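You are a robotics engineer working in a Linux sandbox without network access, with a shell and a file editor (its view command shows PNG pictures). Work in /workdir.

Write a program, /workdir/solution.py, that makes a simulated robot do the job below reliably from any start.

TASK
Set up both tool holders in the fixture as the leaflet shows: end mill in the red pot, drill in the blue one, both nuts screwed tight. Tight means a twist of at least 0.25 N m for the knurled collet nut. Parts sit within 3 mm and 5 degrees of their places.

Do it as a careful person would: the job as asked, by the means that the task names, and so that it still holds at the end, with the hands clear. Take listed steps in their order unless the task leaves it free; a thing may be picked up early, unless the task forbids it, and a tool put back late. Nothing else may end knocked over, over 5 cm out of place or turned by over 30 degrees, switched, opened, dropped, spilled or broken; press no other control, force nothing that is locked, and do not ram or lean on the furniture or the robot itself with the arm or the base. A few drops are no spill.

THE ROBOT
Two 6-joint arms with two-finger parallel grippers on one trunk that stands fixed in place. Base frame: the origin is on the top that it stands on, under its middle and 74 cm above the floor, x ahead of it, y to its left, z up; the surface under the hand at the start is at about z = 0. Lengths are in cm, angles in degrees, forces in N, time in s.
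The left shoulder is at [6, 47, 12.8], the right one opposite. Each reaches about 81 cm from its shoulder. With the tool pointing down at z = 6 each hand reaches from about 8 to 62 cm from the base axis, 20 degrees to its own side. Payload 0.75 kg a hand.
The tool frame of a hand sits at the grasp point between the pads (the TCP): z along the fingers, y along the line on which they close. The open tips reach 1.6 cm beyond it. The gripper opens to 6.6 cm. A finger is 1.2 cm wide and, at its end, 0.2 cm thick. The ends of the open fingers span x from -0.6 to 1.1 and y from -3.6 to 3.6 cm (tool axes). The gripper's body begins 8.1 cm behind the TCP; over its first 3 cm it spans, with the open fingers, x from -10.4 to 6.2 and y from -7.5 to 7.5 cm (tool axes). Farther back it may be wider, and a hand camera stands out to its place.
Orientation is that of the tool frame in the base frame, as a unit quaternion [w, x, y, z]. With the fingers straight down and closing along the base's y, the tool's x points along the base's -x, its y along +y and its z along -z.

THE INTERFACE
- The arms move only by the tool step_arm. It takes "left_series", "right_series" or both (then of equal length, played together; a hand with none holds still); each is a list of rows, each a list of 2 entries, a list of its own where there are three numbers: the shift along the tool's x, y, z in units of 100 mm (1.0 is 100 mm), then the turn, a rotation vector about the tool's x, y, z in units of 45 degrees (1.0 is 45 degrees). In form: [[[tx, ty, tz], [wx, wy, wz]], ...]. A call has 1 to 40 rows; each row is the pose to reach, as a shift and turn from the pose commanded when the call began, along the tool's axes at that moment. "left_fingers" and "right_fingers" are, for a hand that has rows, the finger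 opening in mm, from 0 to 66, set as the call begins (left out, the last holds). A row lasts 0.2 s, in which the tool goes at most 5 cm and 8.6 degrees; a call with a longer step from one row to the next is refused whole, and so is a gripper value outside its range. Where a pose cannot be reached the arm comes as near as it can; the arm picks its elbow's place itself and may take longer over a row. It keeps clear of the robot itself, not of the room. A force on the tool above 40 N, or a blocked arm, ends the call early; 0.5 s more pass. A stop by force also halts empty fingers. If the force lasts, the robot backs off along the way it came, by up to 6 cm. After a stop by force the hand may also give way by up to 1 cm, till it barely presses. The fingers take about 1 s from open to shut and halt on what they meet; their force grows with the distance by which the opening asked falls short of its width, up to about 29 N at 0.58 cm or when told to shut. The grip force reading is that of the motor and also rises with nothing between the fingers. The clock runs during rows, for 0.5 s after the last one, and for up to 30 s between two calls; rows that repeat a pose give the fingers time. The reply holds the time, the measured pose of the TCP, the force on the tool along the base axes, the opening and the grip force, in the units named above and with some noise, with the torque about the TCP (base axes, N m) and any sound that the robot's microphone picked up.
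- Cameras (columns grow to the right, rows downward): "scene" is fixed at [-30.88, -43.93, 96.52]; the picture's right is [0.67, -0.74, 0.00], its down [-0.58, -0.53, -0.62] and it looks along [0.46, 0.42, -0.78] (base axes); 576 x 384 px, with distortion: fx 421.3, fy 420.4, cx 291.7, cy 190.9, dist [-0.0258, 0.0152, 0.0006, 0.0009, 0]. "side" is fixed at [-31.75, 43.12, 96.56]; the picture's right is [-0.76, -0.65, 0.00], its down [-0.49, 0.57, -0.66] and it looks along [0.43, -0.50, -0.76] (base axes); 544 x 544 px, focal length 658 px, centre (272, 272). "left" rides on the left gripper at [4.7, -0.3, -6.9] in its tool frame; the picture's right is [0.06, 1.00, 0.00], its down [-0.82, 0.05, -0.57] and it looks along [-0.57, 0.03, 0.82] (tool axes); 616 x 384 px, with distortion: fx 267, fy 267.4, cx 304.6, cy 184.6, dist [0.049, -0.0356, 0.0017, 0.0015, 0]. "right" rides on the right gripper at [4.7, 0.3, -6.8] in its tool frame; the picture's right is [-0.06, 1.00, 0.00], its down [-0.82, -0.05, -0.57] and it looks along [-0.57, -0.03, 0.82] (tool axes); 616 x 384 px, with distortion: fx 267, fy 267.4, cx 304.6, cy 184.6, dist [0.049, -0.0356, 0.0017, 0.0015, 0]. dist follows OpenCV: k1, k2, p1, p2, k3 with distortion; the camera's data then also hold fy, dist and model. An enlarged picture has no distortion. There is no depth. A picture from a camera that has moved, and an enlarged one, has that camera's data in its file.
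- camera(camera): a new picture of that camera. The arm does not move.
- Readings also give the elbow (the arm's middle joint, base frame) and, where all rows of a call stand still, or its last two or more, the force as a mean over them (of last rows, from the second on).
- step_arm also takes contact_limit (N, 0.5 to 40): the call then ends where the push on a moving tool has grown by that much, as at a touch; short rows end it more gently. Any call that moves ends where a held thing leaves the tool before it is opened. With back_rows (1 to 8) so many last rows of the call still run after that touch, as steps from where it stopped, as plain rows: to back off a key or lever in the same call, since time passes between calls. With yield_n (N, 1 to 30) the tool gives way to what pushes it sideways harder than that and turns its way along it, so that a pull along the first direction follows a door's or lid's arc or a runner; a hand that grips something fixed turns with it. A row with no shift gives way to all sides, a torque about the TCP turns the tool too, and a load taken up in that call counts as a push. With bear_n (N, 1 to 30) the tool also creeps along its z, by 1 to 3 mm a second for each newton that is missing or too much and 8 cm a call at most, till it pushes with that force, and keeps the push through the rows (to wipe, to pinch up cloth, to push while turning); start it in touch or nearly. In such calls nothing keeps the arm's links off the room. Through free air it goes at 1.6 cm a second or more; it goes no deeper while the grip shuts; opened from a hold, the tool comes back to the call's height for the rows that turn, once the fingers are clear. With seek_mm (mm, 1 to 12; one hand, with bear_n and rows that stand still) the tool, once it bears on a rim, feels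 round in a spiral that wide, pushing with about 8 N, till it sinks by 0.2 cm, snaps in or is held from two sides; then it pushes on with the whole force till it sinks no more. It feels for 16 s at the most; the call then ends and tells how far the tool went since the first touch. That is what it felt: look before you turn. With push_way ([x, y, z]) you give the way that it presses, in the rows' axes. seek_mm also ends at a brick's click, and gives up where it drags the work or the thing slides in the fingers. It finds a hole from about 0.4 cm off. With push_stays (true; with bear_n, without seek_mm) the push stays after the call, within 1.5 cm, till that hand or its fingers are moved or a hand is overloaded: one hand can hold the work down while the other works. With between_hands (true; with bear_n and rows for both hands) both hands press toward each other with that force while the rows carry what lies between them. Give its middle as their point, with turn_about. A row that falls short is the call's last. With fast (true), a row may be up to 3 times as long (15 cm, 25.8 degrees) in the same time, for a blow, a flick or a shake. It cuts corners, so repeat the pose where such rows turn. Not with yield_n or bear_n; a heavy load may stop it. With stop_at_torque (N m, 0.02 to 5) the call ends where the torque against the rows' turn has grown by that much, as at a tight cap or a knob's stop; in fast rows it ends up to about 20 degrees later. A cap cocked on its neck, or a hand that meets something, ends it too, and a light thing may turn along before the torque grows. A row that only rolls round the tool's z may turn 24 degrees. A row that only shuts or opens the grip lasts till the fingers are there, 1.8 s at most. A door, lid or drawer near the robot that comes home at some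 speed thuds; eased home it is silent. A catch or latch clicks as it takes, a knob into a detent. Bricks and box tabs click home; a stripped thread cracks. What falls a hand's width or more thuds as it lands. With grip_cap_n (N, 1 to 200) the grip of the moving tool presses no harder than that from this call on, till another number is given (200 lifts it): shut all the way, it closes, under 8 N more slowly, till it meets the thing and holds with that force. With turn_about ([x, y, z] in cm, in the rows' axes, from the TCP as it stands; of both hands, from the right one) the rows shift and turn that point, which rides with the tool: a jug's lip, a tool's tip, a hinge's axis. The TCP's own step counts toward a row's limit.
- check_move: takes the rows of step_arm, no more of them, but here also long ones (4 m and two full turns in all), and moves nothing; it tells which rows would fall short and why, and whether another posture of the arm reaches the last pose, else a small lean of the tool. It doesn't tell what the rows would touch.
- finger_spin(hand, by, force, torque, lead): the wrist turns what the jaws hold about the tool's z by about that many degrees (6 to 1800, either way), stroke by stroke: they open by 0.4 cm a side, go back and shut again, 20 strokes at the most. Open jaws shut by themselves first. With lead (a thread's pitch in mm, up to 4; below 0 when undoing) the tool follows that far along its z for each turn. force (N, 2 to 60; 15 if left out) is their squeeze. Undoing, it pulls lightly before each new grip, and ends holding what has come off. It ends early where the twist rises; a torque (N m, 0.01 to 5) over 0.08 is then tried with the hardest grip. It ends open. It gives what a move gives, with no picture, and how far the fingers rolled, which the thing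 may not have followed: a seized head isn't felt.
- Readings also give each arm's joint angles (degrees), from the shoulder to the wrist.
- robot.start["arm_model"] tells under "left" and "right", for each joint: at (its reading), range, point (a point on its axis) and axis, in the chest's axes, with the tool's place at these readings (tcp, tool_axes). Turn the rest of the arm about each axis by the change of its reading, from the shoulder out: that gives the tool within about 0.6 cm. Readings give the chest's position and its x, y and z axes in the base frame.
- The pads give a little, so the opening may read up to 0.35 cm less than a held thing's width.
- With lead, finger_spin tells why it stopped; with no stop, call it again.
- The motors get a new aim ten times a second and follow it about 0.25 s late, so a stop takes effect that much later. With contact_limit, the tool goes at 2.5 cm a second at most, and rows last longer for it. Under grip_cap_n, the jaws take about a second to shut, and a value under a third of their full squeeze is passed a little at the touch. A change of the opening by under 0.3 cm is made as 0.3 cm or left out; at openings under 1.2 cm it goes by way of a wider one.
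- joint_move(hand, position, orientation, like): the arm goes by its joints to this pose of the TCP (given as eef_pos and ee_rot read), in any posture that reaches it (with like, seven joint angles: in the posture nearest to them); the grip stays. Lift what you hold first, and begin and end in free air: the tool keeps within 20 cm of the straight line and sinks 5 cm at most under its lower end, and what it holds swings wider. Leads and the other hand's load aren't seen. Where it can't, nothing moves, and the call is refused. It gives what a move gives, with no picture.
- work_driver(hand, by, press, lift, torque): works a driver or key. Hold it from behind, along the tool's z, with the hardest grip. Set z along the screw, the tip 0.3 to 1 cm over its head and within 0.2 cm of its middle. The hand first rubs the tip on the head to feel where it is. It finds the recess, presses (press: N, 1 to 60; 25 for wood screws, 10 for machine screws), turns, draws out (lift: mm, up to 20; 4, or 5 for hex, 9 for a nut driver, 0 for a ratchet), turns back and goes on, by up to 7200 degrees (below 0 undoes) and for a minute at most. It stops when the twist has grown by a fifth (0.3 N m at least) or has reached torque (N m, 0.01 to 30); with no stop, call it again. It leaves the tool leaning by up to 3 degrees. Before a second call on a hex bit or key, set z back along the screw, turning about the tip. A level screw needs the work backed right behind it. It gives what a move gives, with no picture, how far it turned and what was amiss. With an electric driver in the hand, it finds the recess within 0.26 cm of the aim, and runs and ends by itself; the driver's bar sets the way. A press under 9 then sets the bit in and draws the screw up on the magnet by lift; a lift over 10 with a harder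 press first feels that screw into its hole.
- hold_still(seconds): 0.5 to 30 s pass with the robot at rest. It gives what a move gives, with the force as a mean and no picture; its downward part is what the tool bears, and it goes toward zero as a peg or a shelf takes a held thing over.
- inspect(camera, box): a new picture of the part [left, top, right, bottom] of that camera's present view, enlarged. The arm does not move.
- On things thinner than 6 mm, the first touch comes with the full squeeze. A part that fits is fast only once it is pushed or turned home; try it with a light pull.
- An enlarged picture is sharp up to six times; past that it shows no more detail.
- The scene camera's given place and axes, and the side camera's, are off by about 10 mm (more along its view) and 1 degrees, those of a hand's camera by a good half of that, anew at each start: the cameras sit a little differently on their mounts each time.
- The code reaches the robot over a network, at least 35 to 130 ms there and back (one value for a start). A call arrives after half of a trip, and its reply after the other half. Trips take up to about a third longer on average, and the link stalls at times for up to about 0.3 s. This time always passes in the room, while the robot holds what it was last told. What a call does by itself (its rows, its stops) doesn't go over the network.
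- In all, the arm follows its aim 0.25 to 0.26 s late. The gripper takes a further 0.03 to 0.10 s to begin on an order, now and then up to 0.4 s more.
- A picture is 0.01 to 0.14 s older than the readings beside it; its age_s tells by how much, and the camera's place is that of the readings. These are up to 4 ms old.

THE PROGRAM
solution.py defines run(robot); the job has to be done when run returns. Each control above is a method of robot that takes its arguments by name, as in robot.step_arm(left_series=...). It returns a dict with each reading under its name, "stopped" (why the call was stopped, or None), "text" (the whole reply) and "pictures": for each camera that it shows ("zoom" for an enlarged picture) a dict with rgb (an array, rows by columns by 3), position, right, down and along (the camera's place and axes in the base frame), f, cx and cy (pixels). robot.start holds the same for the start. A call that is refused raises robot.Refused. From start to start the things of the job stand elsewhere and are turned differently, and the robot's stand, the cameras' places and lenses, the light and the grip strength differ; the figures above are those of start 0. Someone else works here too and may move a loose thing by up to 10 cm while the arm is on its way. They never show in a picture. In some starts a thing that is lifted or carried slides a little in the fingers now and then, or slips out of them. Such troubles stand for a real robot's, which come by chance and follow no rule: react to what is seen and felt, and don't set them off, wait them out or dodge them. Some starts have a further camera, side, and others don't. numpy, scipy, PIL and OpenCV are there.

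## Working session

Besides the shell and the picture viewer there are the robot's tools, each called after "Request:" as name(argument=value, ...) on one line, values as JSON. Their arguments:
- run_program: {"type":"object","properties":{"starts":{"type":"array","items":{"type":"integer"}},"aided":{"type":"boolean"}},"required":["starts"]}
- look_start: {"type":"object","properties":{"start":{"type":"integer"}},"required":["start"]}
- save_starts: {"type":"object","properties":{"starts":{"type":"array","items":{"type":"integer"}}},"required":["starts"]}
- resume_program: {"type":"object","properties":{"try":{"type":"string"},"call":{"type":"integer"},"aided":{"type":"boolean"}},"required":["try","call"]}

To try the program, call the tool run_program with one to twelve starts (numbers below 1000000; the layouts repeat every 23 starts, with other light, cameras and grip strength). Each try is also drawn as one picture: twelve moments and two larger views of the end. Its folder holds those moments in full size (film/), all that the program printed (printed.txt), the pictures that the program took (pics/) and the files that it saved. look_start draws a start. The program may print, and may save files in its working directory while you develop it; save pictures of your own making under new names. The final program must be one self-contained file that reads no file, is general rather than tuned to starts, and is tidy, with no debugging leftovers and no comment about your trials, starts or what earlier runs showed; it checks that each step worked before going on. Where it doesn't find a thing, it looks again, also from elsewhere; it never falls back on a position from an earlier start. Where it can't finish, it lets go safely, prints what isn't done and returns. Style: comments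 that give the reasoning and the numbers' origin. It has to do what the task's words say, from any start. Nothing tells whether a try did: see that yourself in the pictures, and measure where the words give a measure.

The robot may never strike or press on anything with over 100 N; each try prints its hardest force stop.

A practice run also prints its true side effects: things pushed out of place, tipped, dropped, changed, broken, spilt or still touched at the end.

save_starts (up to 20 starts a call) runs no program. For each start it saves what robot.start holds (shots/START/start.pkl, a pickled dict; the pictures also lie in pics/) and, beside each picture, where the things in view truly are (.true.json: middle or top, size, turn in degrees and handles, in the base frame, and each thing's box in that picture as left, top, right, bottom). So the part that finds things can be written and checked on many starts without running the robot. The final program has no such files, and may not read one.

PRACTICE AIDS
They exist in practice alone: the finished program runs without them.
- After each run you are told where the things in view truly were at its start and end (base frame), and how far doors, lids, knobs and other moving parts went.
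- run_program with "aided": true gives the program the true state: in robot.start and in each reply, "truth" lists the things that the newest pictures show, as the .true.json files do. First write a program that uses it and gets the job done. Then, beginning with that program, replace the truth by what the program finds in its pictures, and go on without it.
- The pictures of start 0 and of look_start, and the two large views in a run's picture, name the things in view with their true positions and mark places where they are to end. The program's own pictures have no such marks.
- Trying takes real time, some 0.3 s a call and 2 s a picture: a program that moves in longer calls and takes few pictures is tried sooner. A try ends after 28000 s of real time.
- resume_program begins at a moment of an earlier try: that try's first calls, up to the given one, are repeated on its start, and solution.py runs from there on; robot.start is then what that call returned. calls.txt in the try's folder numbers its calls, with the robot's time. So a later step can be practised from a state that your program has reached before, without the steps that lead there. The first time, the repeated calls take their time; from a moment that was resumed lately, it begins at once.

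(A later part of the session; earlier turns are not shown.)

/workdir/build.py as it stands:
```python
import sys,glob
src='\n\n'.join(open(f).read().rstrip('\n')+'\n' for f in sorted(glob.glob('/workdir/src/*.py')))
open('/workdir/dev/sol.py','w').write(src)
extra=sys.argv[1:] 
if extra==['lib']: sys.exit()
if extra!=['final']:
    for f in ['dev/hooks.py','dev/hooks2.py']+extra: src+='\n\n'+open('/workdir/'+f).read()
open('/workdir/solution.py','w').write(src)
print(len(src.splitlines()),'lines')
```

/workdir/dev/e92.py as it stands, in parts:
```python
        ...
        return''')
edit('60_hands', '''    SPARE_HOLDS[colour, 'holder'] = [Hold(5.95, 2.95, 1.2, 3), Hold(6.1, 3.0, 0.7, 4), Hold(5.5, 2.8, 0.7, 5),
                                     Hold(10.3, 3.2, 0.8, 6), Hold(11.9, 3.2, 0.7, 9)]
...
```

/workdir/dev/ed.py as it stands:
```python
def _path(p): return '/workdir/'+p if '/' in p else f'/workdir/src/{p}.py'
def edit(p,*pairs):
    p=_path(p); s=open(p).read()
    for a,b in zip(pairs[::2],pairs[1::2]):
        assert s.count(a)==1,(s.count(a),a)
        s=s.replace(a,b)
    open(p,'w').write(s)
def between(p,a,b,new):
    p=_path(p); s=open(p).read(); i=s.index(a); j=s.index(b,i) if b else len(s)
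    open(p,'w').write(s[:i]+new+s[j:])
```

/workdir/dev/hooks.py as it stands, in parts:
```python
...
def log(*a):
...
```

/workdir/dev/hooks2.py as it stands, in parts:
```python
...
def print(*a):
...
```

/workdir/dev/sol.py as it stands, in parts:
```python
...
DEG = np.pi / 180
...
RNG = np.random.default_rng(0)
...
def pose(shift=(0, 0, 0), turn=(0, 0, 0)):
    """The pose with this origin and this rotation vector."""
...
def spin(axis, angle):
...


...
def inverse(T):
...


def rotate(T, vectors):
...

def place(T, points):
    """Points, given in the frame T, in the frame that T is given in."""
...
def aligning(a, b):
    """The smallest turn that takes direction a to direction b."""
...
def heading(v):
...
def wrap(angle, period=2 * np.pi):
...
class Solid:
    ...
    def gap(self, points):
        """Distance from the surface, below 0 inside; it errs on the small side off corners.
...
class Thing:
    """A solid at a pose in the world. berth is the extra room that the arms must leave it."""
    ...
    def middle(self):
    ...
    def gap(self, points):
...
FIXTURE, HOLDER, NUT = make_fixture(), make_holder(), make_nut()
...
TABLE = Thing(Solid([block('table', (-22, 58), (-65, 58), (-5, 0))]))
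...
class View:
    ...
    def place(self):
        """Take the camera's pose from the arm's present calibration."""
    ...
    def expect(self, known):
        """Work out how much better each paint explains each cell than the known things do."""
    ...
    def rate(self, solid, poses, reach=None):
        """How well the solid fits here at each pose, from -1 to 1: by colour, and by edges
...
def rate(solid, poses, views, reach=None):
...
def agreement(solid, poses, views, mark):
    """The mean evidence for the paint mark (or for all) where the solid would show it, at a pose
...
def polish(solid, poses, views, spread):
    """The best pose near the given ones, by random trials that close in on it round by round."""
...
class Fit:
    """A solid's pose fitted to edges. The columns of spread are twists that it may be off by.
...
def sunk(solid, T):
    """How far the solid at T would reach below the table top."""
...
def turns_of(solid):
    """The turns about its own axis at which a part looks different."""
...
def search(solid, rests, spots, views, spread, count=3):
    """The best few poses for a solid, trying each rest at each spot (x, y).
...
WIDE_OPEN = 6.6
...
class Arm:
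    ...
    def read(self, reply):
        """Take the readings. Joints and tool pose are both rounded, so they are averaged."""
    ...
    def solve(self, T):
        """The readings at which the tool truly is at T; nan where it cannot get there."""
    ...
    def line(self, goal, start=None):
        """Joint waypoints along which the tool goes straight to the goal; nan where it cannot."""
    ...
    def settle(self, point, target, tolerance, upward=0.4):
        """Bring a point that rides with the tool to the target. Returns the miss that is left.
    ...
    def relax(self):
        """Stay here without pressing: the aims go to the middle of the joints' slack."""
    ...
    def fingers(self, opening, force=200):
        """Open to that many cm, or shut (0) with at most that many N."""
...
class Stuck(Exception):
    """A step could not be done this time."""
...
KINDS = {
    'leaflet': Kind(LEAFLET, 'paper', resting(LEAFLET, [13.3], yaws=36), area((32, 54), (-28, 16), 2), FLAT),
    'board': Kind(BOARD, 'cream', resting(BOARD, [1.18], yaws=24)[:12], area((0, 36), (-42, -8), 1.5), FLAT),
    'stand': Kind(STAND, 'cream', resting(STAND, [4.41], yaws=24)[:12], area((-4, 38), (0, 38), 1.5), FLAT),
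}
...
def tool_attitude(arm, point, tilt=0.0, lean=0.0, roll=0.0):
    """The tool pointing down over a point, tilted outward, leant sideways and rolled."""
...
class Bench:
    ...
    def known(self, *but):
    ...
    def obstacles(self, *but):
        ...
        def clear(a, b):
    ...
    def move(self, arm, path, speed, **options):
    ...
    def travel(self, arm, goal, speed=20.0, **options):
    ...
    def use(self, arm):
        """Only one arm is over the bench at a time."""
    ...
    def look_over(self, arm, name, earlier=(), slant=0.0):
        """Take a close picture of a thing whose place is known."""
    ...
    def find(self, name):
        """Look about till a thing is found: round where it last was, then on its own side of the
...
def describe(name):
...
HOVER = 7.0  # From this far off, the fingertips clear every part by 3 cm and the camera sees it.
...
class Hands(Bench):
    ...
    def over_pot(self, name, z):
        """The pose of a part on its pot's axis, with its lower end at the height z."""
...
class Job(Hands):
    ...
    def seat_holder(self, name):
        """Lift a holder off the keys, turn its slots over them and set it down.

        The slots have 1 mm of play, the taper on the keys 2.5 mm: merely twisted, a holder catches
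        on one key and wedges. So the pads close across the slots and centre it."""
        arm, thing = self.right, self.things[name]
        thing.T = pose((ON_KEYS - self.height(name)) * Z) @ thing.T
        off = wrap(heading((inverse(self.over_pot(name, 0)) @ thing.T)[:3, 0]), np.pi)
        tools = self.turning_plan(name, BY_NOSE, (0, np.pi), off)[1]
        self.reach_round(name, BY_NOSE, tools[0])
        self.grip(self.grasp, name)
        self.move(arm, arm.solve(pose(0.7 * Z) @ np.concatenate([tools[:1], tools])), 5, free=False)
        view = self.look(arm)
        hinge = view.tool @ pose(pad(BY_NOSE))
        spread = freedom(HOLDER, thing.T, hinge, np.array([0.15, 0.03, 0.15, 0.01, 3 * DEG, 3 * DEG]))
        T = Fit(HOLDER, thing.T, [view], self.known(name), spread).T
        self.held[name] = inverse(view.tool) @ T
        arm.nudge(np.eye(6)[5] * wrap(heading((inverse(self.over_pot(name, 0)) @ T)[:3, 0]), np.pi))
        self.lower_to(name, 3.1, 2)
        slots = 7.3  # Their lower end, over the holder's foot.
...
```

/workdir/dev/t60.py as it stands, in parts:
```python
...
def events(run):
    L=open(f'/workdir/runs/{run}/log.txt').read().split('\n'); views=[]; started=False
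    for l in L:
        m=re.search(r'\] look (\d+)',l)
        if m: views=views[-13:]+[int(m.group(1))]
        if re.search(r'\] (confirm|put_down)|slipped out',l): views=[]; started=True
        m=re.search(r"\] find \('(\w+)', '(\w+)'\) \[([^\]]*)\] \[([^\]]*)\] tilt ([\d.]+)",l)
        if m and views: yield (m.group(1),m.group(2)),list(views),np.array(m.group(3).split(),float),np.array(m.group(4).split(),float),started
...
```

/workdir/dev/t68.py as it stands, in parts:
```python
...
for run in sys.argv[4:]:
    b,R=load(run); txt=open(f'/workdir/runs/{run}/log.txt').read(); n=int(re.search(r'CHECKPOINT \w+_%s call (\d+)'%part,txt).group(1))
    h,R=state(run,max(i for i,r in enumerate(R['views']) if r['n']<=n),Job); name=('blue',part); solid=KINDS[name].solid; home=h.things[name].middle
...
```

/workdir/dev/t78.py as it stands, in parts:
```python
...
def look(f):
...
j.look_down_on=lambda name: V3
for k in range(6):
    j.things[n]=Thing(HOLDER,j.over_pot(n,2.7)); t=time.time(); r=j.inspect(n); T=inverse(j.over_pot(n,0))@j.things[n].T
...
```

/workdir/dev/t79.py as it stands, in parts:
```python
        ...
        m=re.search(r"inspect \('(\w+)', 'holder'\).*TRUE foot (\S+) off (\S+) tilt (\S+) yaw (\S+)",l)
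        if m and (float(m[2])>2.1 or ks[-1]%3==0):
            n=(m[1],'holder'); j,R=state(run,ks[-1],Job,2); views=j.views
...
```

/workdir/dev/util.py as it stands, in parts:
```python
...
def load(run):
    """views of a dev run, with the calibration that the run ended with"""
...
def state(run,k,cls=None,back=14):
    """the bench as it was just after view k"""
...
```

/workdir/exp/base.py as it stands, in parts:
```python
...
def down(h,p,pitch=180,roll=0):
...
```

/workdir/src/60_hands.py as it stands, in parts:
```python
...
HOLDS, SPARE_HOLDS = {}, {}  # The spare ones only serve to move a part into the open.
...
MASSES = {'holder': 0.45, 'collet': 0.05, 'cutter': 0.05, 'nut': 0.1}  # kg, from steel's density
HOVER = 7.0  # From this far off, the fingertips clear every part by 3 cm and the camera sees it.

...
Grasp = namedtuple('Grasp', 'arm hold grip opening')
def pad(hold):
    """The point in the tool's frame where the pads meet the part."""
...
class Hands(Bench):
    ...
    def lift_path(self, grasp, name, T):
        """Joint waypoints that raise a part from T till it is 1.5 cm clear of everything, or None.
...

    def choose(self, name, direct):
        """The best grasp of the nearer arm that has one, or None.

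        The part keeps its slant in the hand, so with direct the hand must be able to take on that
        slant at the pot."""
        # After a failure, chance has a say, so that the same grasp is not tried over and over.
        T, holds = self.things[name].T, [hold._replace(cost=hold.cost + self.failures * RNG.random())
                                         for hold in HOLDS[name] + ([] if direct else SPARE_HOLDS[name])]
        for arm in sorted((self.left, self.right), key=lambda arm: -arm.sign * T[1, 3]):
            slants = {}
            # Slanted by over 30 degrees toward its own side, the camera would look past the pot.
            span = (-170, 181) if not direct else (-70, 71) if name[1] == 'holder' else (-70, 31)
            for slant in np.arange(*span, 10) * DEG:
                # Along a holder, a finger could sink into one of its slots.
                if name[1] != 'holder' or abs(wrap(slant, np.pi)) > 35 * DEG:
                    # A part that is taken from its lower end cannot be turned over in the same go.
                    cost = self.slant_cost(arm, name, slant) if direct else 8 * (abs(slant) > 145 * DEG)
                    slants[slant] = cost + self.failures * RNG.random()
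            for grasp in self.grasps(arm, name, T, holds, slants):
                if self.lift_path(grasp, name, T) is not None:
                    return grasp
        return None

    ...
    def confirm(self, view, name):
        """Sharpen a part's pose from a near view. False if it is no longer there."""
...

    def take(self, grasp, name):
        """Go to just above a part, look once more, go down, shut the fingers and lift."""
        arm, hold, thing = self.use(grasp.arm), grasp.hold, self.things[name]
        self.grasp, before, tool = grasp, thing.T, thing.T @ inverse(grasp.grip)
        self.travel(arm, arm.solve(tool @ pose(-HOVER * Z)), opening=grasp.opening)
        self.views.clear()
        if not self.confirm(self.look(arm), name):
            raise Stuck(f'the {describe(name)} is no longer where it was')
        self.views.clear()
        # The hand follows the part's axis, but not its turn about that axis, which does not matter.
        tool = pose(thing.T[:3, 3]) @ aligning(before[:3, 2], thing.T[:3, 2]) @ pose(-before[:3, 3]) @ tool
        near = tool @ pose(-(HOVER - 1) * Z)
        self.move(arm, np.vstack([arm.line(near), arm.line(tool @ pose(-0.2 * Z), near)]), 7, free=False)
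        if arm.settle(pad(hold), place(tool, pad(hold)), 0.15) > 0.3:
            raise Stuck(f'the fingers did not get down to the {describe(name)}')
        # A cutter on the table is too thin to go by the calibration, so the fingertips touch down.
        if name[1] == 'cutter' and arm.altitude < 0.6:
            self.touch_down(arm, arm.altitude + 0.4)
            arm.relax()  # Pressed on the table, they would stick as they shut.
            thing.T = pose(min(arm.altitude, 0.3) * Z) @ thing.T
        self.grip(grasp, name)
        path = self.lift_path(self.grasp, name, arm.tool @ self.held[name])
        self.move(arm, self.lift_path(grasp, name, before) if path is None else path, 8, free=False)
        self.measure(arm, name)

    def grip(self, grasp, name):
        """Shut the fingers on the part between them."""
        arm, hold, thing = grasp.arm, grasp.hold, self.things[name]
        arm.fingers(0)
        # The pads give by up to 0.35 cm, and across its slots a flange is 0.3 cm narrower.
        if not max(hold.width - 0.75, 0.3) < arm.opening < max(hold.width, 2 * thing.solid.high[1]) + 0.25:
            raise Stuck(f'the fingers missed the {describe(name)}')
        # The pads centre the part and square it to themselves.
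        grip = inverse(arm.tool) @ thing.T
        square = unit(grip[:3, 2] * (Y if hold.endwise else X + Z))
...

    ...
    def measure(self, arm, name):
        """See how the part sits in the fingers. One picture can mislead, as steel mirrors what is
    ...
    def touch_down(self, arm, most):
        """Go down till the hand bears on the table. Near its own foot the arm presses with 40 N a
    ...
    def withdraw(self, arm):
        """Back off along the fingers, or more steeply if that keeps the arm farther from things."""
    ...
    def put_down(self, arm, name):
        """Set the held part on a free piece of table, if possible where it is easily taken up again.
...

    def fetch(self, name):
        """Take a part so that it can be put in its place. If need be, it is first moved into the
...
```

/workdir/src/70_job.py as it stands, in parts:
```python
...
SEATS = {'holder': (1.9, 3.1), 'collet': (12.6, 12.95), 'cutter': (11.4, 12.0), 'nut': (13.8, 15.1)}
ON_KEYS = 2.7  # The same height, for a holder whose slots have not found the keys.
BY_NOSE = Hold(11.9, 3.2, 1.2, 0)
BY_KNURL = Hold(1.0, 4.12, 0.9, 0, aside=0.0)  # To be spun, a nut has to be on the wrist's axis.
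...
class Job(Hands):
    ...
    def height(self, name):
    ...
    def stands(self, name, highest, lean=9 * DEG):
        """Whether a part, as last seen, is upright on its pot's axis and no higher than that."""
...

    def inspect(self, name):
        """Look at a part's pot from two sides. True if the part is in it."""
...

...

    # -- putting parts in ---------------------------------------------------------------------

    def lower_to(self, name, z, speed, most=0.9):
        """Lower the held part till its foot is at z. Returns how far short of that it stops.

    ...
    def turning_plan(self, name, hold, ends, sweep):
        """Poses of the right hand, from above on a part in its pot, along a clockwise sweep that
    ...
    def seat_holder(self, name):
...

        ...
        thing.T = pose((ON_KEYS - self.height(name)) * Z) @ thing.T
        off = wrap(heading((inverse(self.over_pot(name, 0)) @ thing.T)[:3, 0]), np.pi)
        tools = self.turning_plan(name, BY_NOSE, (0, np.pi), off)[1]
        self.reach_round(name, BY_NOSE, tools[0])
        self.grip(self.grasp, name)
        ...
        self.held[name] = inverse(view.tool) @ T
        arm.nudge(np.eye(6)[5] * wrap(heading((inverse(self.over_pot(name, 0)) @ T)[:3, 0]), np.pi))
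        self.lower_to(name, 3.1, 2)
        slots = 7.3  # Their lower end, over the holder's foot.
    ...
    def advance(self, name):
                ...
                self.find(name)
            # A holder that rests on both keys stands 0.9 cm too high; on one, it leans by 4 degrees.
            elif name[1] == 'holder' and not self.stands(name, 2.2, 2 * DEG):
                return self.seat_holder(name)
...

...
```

```bash
cd /workdir/dev; python3 - <<'E'
from ed import *
s=open('/workdir/src/70_job.py').read()
a=s.index("    def inspect(self, name):"); b=s.index("    # -- putting parts in")
new='''    def slot_angle(self, name, T):
        """How far the slots of a holder at T are turned from its pot's keys."""
        return wrap(heading((inverse(self.over_pot(name, 0)) @ T)[:3, 0]), np.pi)

    def seated(self, name):
        """A holder that rests on both keys stands 0.9 cm too high; on one, it leans by 4 degrees.
        Over them, its slots have play for 2 degrees."""
        return self.stands(name, 2.2, 2 * DEG) and abs(self.slot_angle(name, self.things[name].T)) < 5 * DEG

    def inspect(self, name):
        """Look at a part's pot from two sides. True if the part is in it."""
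        solid, (lowest, highest) = KINDS[name].solid, SEATS[name[1]]
        thing = self.things[name] = Thing(solid, self.over_pot(name, min(self.height(name), highest)))
        if solid is HOLDER:
            views = self.look_down_on(name)
        else:
            views = [self.look_over(self.use(self.right), name, (), 30 * DEG)]
            views.append(self.look_over(self.right, name, views, 30 * DEG))
        others = self.known(name)
        for view in views:
            view.place()
            view.expect([TABLE] + others)
        # A holder is much of a colour with the pot behind it, so its edges decide.
        if solid is HOLDER:
            fit = self.fit_holder(name, views)
            thing.T = fit.T
            return fit.support > 0.5 and self.stands(name, highest)
        poses = np.array([self.over_pot(name, z) for z in np.arange(lowest - 0.3, highest + 2.5, 0.1)])
        guess, score = polish(solid, poses[np.argsort(-rate(solid, poses, views, 5))[:4]], views, IN_POT)
        thing.T = Fit(solid, guess, views, others, IN_POT, (4, 2, 2)).T
        # The other parts rate 0.55 or more in two views and agree in colour; an empty place under 0.3.
        share = agreement(solid, np.array([thing.T] * len(views)), views, KINDS[name].mark)
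        return score > 0.4 and share > -0.2 and self.stands(name, highest)

    def look_down_on(self, name):
        """Two pictures from above a pot, a quarter turn apart: one of them shows a holder's slot."""
        views, tools = [], self.turning_plan(name, BY_NOSE, np.arange(0, 360, 15) * DEG, 90 * DEG)[1]
        for tool in tools[[0, -1]]:
            self.travel(self.right, self.right.solve(tool @ pose(-HOVER * Z)), opening=WIDE_OPEN)
            views.append(self.look(self.right))
        return views

    def fit_holder(self, name, views):
        """From above, a holder's height and turn show in few edges, and a wrong pose has nearly as
        many as the right one. So both heights, and each turn, are given fits of their own."""
        def best(poses):
            fits = [Fit(HOLDER, T, views, self.known(name), IN_POT, (4, 2, 2)) for T in poses]
            return max(fits, key=lambda fit: fit.count * (fit.support - 0.35))

        poses, turns = [], turns_of(HOLDER)
        for z in (SEATS['holder'][0], ON_KEYS):
            T = best(polish(HOLDER, self.over_pot(name, z) @ turns, views, IN_POT)[0] @ turns).T
            poses += [T, polish(HOLDER, T[None], views, IN_POT)[0]]
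        return best(poses)

'''
open('/workdir/src/70_job.py','w').write(s[:a]+new+s[b:])
edit('70_job', """BY_NOSE = Hold""", """IN_POT = np.diag([0.15, 0.15, 0.1, 0.03, 0.03, 0.06])  # How far a part there may be off a guess.
BY_NOSE = Hold""",
"""        off = wrap(heading((inverse(self.over_pot(name, 0)) @ thing.T)[:3, 0]), np.pi)
        tools = self.turning_plan(name, BY_NOSE, (0, np.pi), off)[1]
""","""        tools = self.turning_plan(name, BY_NOSE, (0, np.pi), self.slot_angle(name, thing.T))[1]
""",
"wrap(heading((inverse(self.over_pot(name, 0)) @ T)[:3, 0]), np.pi))\n        self.lower_to(name, 3.1", "self.slot_angle(name, T))\n        self.lower_to(name, 3.1",
"""            # A holder that rests on both keys stands 0.9 cm too high; on one, it leans by 4 degrees.
            elif name[1] == 'holder' and not self.stands(name, 2.2, 2 * DEG):""","""            elif name[1] == 'holder' and not self.seated(name):""")
E
cd ..; python3 build.py lib; cd dev; sed -i '/^sp=np.diag/,$d' t78.py; sed -i 's/range(6)/range(10)/' t78.py; python3 t78.py | tail -10; grep -n "yaw 7 " /tmp/ins.txt; grep -n "yaw -7 " /tmp/ins.txt
```

```text
True [-0.07  0.15  2.7 ] tilt 0.3 yaw 39 0.7293064876957495 447 2.6s
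True [-0.06  0.16  2.71] tilt 0.3 yaw 39 0.7293064876957495 447 2.0s
True [-0.07  0.16  2.69] tilt 0.3 yaw 39 0.7410714285714286 448 1.9s
True [-0.09  0.14  2.72] tilt 0.4 yaw 39 0.7315436241610739 447 2.1s
True [-0.08  0.15  2.71] tilt 0.3 yaw 39 0.7360178970917226 447 2.1s
True [-0.08  0.15  2.7 ] tilt 0.3 yaw 39 0.7337807606263982 447 2.0s
True [-0.06  0.16  2.71] tilt 0.3 yaw 39 0.7354260089686099 446 2.0s
True [-0.07  0.15  2.69] tilt 0.3 yaw 39 0.7404921700223713 447 2.2s
True [-0.07  0.15  2.7 ] tilt 0.3 yaw 39 0.7315436241610739 447 2.2s
True [-0.06  0.16  2.67] tilt 0.3 yaw 39 0.7337807606263982 447 2.1s
114:r True [0.02 0.03 1.82] tilt 0.2 yaw -7 (0.76, 452, 0.07) ag 9.00 TRUE foot 1.9 off 0.4 tilt 0 yaw 1 fix [13.0, -4.0] -90.0
```

```bash
cd /workdir/dev; python3 - <<'E'
from ed import *
edit('70_job', """        thing.T = pose((ON_KEYS - self.height(name)) * Z) @ thing.T
""","""        z = ON_KEYS if self.height(name) > 2.2 else SEATS['holder'][0]
        thing.T, lift = pose((z - self.height(name)) * Z) @ thing.T, pose((ON_KEYS + 0.7 - z) * Z)
""", "arm.solve(pose(0.7 * Z) @ np.concatenate([tools[:1], tools]))", "arm.solve(lift @ np.concatenate([tools[:1], tools]))")
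E
cd ..; python3 build.py lib; cd dev; sed 's/(float(m\[2\])>2.1 or ks\[-1\]%3==0)/(float(m[2])<2.1 and ks[-1]%3!=0)/' t79.py > t79b.py; (timeout 500 python3 t79b.py 0 > /tmp/a0.txt &  timeout 500 python3 t79b.py 1 > /tmp/a1.txt; wait); cat /tmp/a0.txt /tmp/a1.txt | awk '{print $9,$10,$11,$12}' | tr '\n' ';'
```

```text
z1.83 t0.6 y-0 s0.75;z1.82 t0.5 y-4 s0.74;z1.81 t0.3 y0 s0.75;z1.79 t0.2 y0 s0.73;z1.79 t0.3 y-1 s0.73;z1.83 t0.4 y-2 s0.77;z1.79 t0.3 y0 s0.77;z1.80 t0.2 y-0 s0.75;z1.89 t0.7 y-0 s0.81;z1.81 t0.4 y1 s0.77;z1.82 t0.2 y-0 s0.78;z1.82 t0.1 y-1 s0.76;z1.85 t0.5 y-0 s0.78;z1.80 t0.3 y-2 s0.78;z1.83 t0.3 y-1 s0.73;z1.83 t0.6 y-1 s0.76;z1.89 t0.4 y0 s0.76;z1.92 t0.3 y2 s0.76;z1.85 t0.3 y-1 s0.75;z1.79 t0.6 y-1 s0.75;z1.84 t0.5 y-1 s0.75;z1.77 t0.4 y-4 s0.76;z1.76 t0.5 y-1 s0.81;z1.81 t0.4 y1 s0.74;z1.83 t0.3 y-0 s0.77;z1.83 t0.6 y-0 s0.72;z1.85 t0.7 y-1 s0.79;z1.76 t0.2 y1 s0.69;z1.82 t0.3 y2 s0.69;z1.85 t0.4 y0 s0.79;z1.83 t0.3 y1 s0.69;z1.85 t0.5 y-0 s0.74;z1.89 t0.6 y-1 s0.79;z1.85 t0.3 y-0 s0.75;z1.82 t0.1 y1 s0.75;z1.75 t0.2 y1 s0.79;z1.75 t0.2 y-0 s0.82;z1.78 t0.4 y0 s0.77;z1.78 t0.2 y-1 s0.78;z1.88 t0.6 y0 s0.70;z1.83 t0.4 y-0 s0.77;z1.83 t0.6 y-0 s0.78;z1.82 t0.4 y1 s0.74;
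```

```bash
cd /workdir/dev; python3 - <<'E'
from ed import *
edit('70_job', """        Over them, its slots have play for 2 degrees.\"\"\"""", """        Over them, its slots have 2 degrees of play, and their turn is seen to within 5.\"\"\"""", "self.things[name].T)) < 5 * DEG", "self.things[name].T)) < 8 * DEG")
s=open('/workdir/src/60_hands.py').read()
a=s.index("    def take(self, grasp, name):"); b=s.index("    def grip(self, grasp, name):")
s=s[:a]+'''    def hover(self, arm, name, tool, opening):
        """Go to just short of a pose at a part, and look once more. Returns the pose as corrected."""
        thing, before = self.things[name], self.things[name].T
        self.travel(self.use(arm), arm.solve(tool @ pose(-HOVER * Z)), opening=opening)
        self.views.clear()
        if not self.confirm(self.look(arm), name):
            raise Stuck(f'the {describe(name)} is no longer where it was')
        self.views.clear()
        # The hand follows the part's axis, but not its turn about that axis, which does not matter.
        return pose(thing.T[:3, 3]) @ aligning(before[:3, 2], thing.T[:3, 2]) @ pose(-before[:3, 3]) @ tool

    def close_in(self, arm, name, tool, point):
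        """From there, go on along the fingers, till a point on them is just where the pose has it."""
        near = tool @ pose(-(HOVER - 1) * Z)
        self.move(arm, np.vstack([arm.line(near), arm.line(tool @ pose(-0.2 * Z), near)]), 7, free=False)
        if arm.settle(point, place(tool, point), 0.15) > 0.3:
            raise Stuck(f'the fingers did not get down to the {describe(name)}')

    def take(self, grasp, name):
        """Go down round a part, shut the fingers and lift."""
        arm, thing = grasp.arm, self.things[name]
        self.grasp, before, tool = grasp, thing.T, thing.T @ inverse(grasp.grip)
        self.close_in(arm, name, self.hover(arm, name, tool, grasp.opening), pad(grasp.hold))
        # A cutter on the table is too thin to go by the calibration, so the fingertips touch down.
        if name[1] == 'cutter' and arm.altitude < 0.6:
            self.touch_down(arm, arm.altitude + 0.4)
            arm.relax()  # Pressed on the table, they would stick as they shut.
            thing.T = pose(min(arm.altitude, 0.3) * Z) @ thing.T
        self.grip(grasp, name)
        path = self.lift_path(self.grasp, name, arm.tool @ self.held[name])
        self.move(arm, self.lift_path(grasp, name, before) if path is None else path, 8, free=False)
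        self.measure(arm, name)

'''+s[b:]
a=s.index("    def fetch(self, name):")
s=s[:a]+'''    # -- making room --------------------------------------------------------------------------

    def strokes(self, name, count=6000):
        """Level strokes, drawn by chance, that push a part toward more room: where the fingertips
        begin, how they go, and the cost. Those that meet it low and in its middle do so best."""
        part, others = self.things[name], self.obstacles(name)
        radius, length = part.solid.high[1:]
        ways, along = rotate(spin(Z, RNG.uniform(0, 2 * np.pi, count)), X), RNG.uniform(-0.4, 0.4, count)
        aims = part.middle + np.outer(along * length, part.T[:3, 2])
        aims[:, 2] += radius * RNG.uniform(-0.5, 0.8, count)
        backs = aims[:, None] - ways[:, None] * np.arange(0, length + 2, 0.15)[:, None]
        starts = backs[np.arange(count), (part.gap(backs) > RNG.uniform(0.3, 1.0, (count, 1))).argmax(1)]
        shifts = ways * RNG.uniform(3, 8, (count, 1))
        axis = place(part.T, np.outer(np.linspace(0.15, 0.85, 4) * length, Z))
        gaps = np.min([thing.gap(axis + shifts[:, None, None] * np.linspace(0, 1, 5)[:, None, None])
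                       for thing in others], 0).min(2) - radius
        lever = np.abs(np.cross(aims - part.middle, ways)[:, 2]) / length
        cost = (4 * lever + 3 * np.maximum(aims[:, 2] - part.middle[2], 0) / radius
                - np.minimum(gaps[:, -1], 4) + np.linalg.norm(shifts, axis=1) / 3)
        # The part must not be driven into anything, nor to within 8 cm of the table's edge.
        good = ((part.gap(aims) < -0.15 * radius) & (gaps.min(1) > min(gaps[0, 0], 0) - 0.1)
                & (gaps[:, -1] > min(gaps[0, 0], 0) + 0.5) & (TABLE.solid.low + 8 < aims + shifts)[:, :2].all(1))
        return starts[good], shifts[good], cost[good]

    def stroke_for(self, arm, name):
        """The best stroke that an arm can make with shut fingers, as its first pose and its shift."""
        part, others, (starts, shifts, cost) = self.things[name], self.obstacles(name), self.strokes(name)
        attitudes = RNG.uniform(-1, 1, (3, len(cost))) * [[40], [40], [160]] * DEG
        tools = pose(starts) @ tool_attitude(arm, starts, *attitudes) @ pose(-FINGERTIPS)
        qs = arm.solve(np.stack([tools @ pose(-HOVER * Z), tools] + [
            pose(share * shifts) @ tools for share in (0.25, 0.5, 1)], 1))
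        good = np.flatnonzero(np.abs(np.diff(qs, axis=1)).max((1, 2)) < 30 * DEG)
        for stop, things, opening, least in ((1, [part], 0, 0.1), (1, others, 0, 0.15), (2, others, 0, 0.15),
                                             (3, others, 0, 0.3), (4, others, 0, 0.3), (0, others, 4, 1.2)):
            if len(good):
                gaps = arm.gaps(qs[good, stop], things, opening)
                cost[good] += np.maximum(0.6 - gaps[1:].min(0), 0)
                good = good[(gaps[0] > 0.1) & (gaps[1:].min(0) > least)]
        return [(tools[k], shifts[k]) for k in good[np.argsort(cost[good])[:1]]]

    def push_out(self, name):
        """Push a part that the fingers cannot get round into the open."""
        for arm in self.nearer_first(name):
            for tool, shift in self.stroke_for(arm, name):
                # The fingers are opened for the look, as they would hide the part.
                self.grasp = Grasp(arm, None, None, 0.0)
                tool = self.hover(arm, name, tool, 4.0)
                arm.fingers(0)
                self.close_in(arm, name, tool, FINGERTIPS)
                self.things[name].T = pose(shift) @ self.things[name].T
                self.move(arm, arm.line(pose(shift) @ tool), 2.5, free=False)
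                self.withdraw(arm)
                return self.find(name)
        raise Stuck(f'the fingers cannot get at the {describe(name)}')

    def hindrances(self, name):
        """A part itself; then the loose parts near it, if without these it could be taken."""
        yield name
        things = self.things
        apart = {other: np.linalg.norm(thing.middle - things[name].middle) for other, thing in things.items()
                 if other in HOLDS and other not in self.done + [name]}
        near = [other for other in sorted(apart, key=apart.get) if apart[other] < 11]
        self.things = {other: thing for other, thing in things.items() if other not in near}
        helps, self.things = near and self.choose(name, False), things
        yield from near if helps else ()

    def fetch(self, name):
        """Take a part so that it can be put in its place. If need be, it is first moved into the
        open, or the loose parts round it are moved away."""
        for _ in range(6):
            grasp = self.choose(name, True)
            if grasp is not None:
                return self.take(grasp, name)
            for other in self.hindrances(name):
                grasp = self.choose(other, False)
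                if grasp is not None:
                    self.take(grasp, other)
                    self.put_down(grasp.arm, other)
                    self.find(other)
                    break
            else:
                self.push_out(name)
        raise Stuck(f'the {describe(name)} cannot be taken up as it should')
'''
open('/workdir/src/60_hands.py','w').write(s)
edit('60_hands', """        for arm in sorted((self.left, self.right), key=lambda arm: -arm.sign * T[1, 3]):""", """        for arm in self.nearer_first(name):""",
"""    def choose(self, name, direct):""", """    def nearer_first(self, name):
        return sorted((self.left, self.right), key=lambda arm: -arm.sign * self.things[name].T[1, 3])

    def choose(self, name, direct):""",
"""HOVER = 7.0""", """FINGERTIPS = np.array([0.4, 0, 1.6])  # In the tool's frame, when they are shut.
HOVER = 7.0""")
E
cd ..; python3 build.py lib; cd dev; cat > t80.py <<'E'
# Monte Carlo: fallen parts near obstacles; is there a stroke, and does it help?
from t60 import *
rng=np.random.default_rng(int(sys.argv[1])); N=int(sys.argv[2]); res=[]; stuck=[]
for part,run in [a.split(':') for a in sys.argv[3:]]:
    b,R=load(run); txt=open(f'/workdir/runs/{run}/log.txt').read(); n=int(re.search(r'CHECKPOINT \w+_%s call (\d+)'%part,txt).group(1))
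    h,R=state(run,max(i for i,r in enumerate(R['views']) if r['n']<=n),Job); name=('blue',part); solid=KINDS[name].solid; home=h.things[name].middle
    h.done=[k for k in h.things if k in HOLDS and list(SEATS).index(k[1])<list(SEATS).index(part)]; O=h.known(name); keep=dict(h.things)
    for i in range(N):
        while True:
            u=rng.random(); p=home*(1-u)+u*h.over_pot(name,0)[:3,3]+rng.normal(size=3)*6
            tilt=rng.choice({'collet':[82,82,82,180,0],'nut':[0,180,90],'cutter':[90],'holder':[90,76]}[part])*DEG
            T=spin(Z,rng.uniform(0,7))@spin(Y,tilt)@spin(Z,rng.uniform(0,3)); T[:3,3]=p-place(T,solid.middle); T[2,3]+=sunk(solid,T)
            fl=[f for f in (0,1.5,2.08) if min(t.gap(place(pose(f*Z)@T,solid.skin)).min() for t in O)>-0.01]
            if not fl: continue
            T=pose(fl[0]*Z)@T; m=place(T,solid.middle)
            if fl[0] and min(h.things[k].gap(np.array([[m[0],m[1],1.0]]))[0] for k in ('fixture','board'))>0: continue
            if min(t.gap(place(pose(0.3*Z*bool(fl[0]))@T,solid.skin)).min() for t in O)>0.35 or fl[0] and rng.random()<0.7: continue
            break
        h.things=dict(keep); h.things[name]=Thing(solid,T)
        if h.choose(name,False): res.append(part+' ok'); continue
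        stuck.append((run,n,part,T)); t=time.time()
        hs=list(h.hindrances(name))[1:]; t=time.time()
        S=[(a,x) for a in h.nearer_first(name) for x in h.stroke_for(a,name)]; t=time.time()-t
        after=None
        if S:
            h.things[name]=Thing(solid,pose(S[0][1][1])@T); after=bool(h.choose(name,False))
        res.append(part+(' neigh' if hs else '')+(' stroke %s'%after if S else ' NONE'))
        print(res[-1],run,'fix',place(inverse(h.things['fixture'].T),m),'world',m,round(tilt/DEG),'axis',T[:3,2],[(a.side,place(x[0],FINGERTIPS)-m,x[1]) for a,x in S[:1]],'%.1fs'%t,flush=True)
        pickle.dump(stuck,open(f'stuck{sys.argv[1]}.pkl','wb'))
print({r:res.count(r) for r in sorted(set(res))})
E
(timeout 560 python3 t80.py 1 25 collet:031_start25 cutter:031_start25 > /tmp/a0.txt 2>&1 &  timeout 560 python3 t80.py 2 20 nut:034_start64 holder:034_start64 cutter:033_start39 > /tmp/a1.txt 2>&1; wait); cat /tmp/a0.txt /tmp/a1.txt | sed -E 's/  +/ /g; s/array//g' | cut -c1-200
```

```text
collet stroke True 031_start25 fix [ 8.16 -7.19 1.18] world [ 6.22 -11.74 1.18] 82 axis [0.27 0.95 0.14] [('right', ([ 1.28, -2.54, -0.05]), ([-1.72, 2.63, 0. ]))] 5.6s
collet stroke True 031_start25 fix [8.13 2.58 2.68] world [ 15.99 -11.69 2.68] 82 axis [-0.64 -0.76 0.14] [('right', ([-1.95, -1.71, 0.04]), ([5.74, 4.4 , 0. ]))] 5.0s
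cutter NONE 031_start25 fix [4.35 3.76 1.9 ] world [17.16 -7.91 1.9 ] 90 axis [-0.23 0.97 0. ] [] 4.4s
{'collet ok': 23, 'collet stroke True': 2, 'cutter NONE': 1, 'cutter ok': 24}
nut NONE 034_start64 fix [-5.44 -5.21 3.56] world [7.92 1.4 3.56] 90 axis [0.96 0.29 0. ] [] 3.9s
cutter neigh NONE 033_start39 fix [7.2 3.46 1.9 ] world [ 16.08 -11.03 1.9 ] 90 axis [-0.2 -0.98 0. ] [] 5.1s
cutter NONE 033_start39 fix [-0.29 0.36 1.9 ] world [13.1 -3.5 1.9] 90 axis [0.83 0.56 0. ] [] 1.1s
{'cutter NONE': 1, 'cutter neigh NONE': 1, 'cutter ok': 18, 'holder ok': 20, 'nut NONE': 1, 'nut ok': 19}
```

```bash
cd /workdir; ls; wc -l src/*
```

```text
build.py
dev
exp
final_v1.py
log.txt
mont.py
pics
runs
shots
solution.py
src
start0
v
    19 src/00_head.py
    74 src/10_geom.py
   231 src/20_solids.py
   125 src/25_shapes.py
   350 src/30_vision.py
   383 src/40_arm.py
   455 src/50_bench.py
   467 src/60_hands.py
   354 src/70_job.py
  2458 total
```

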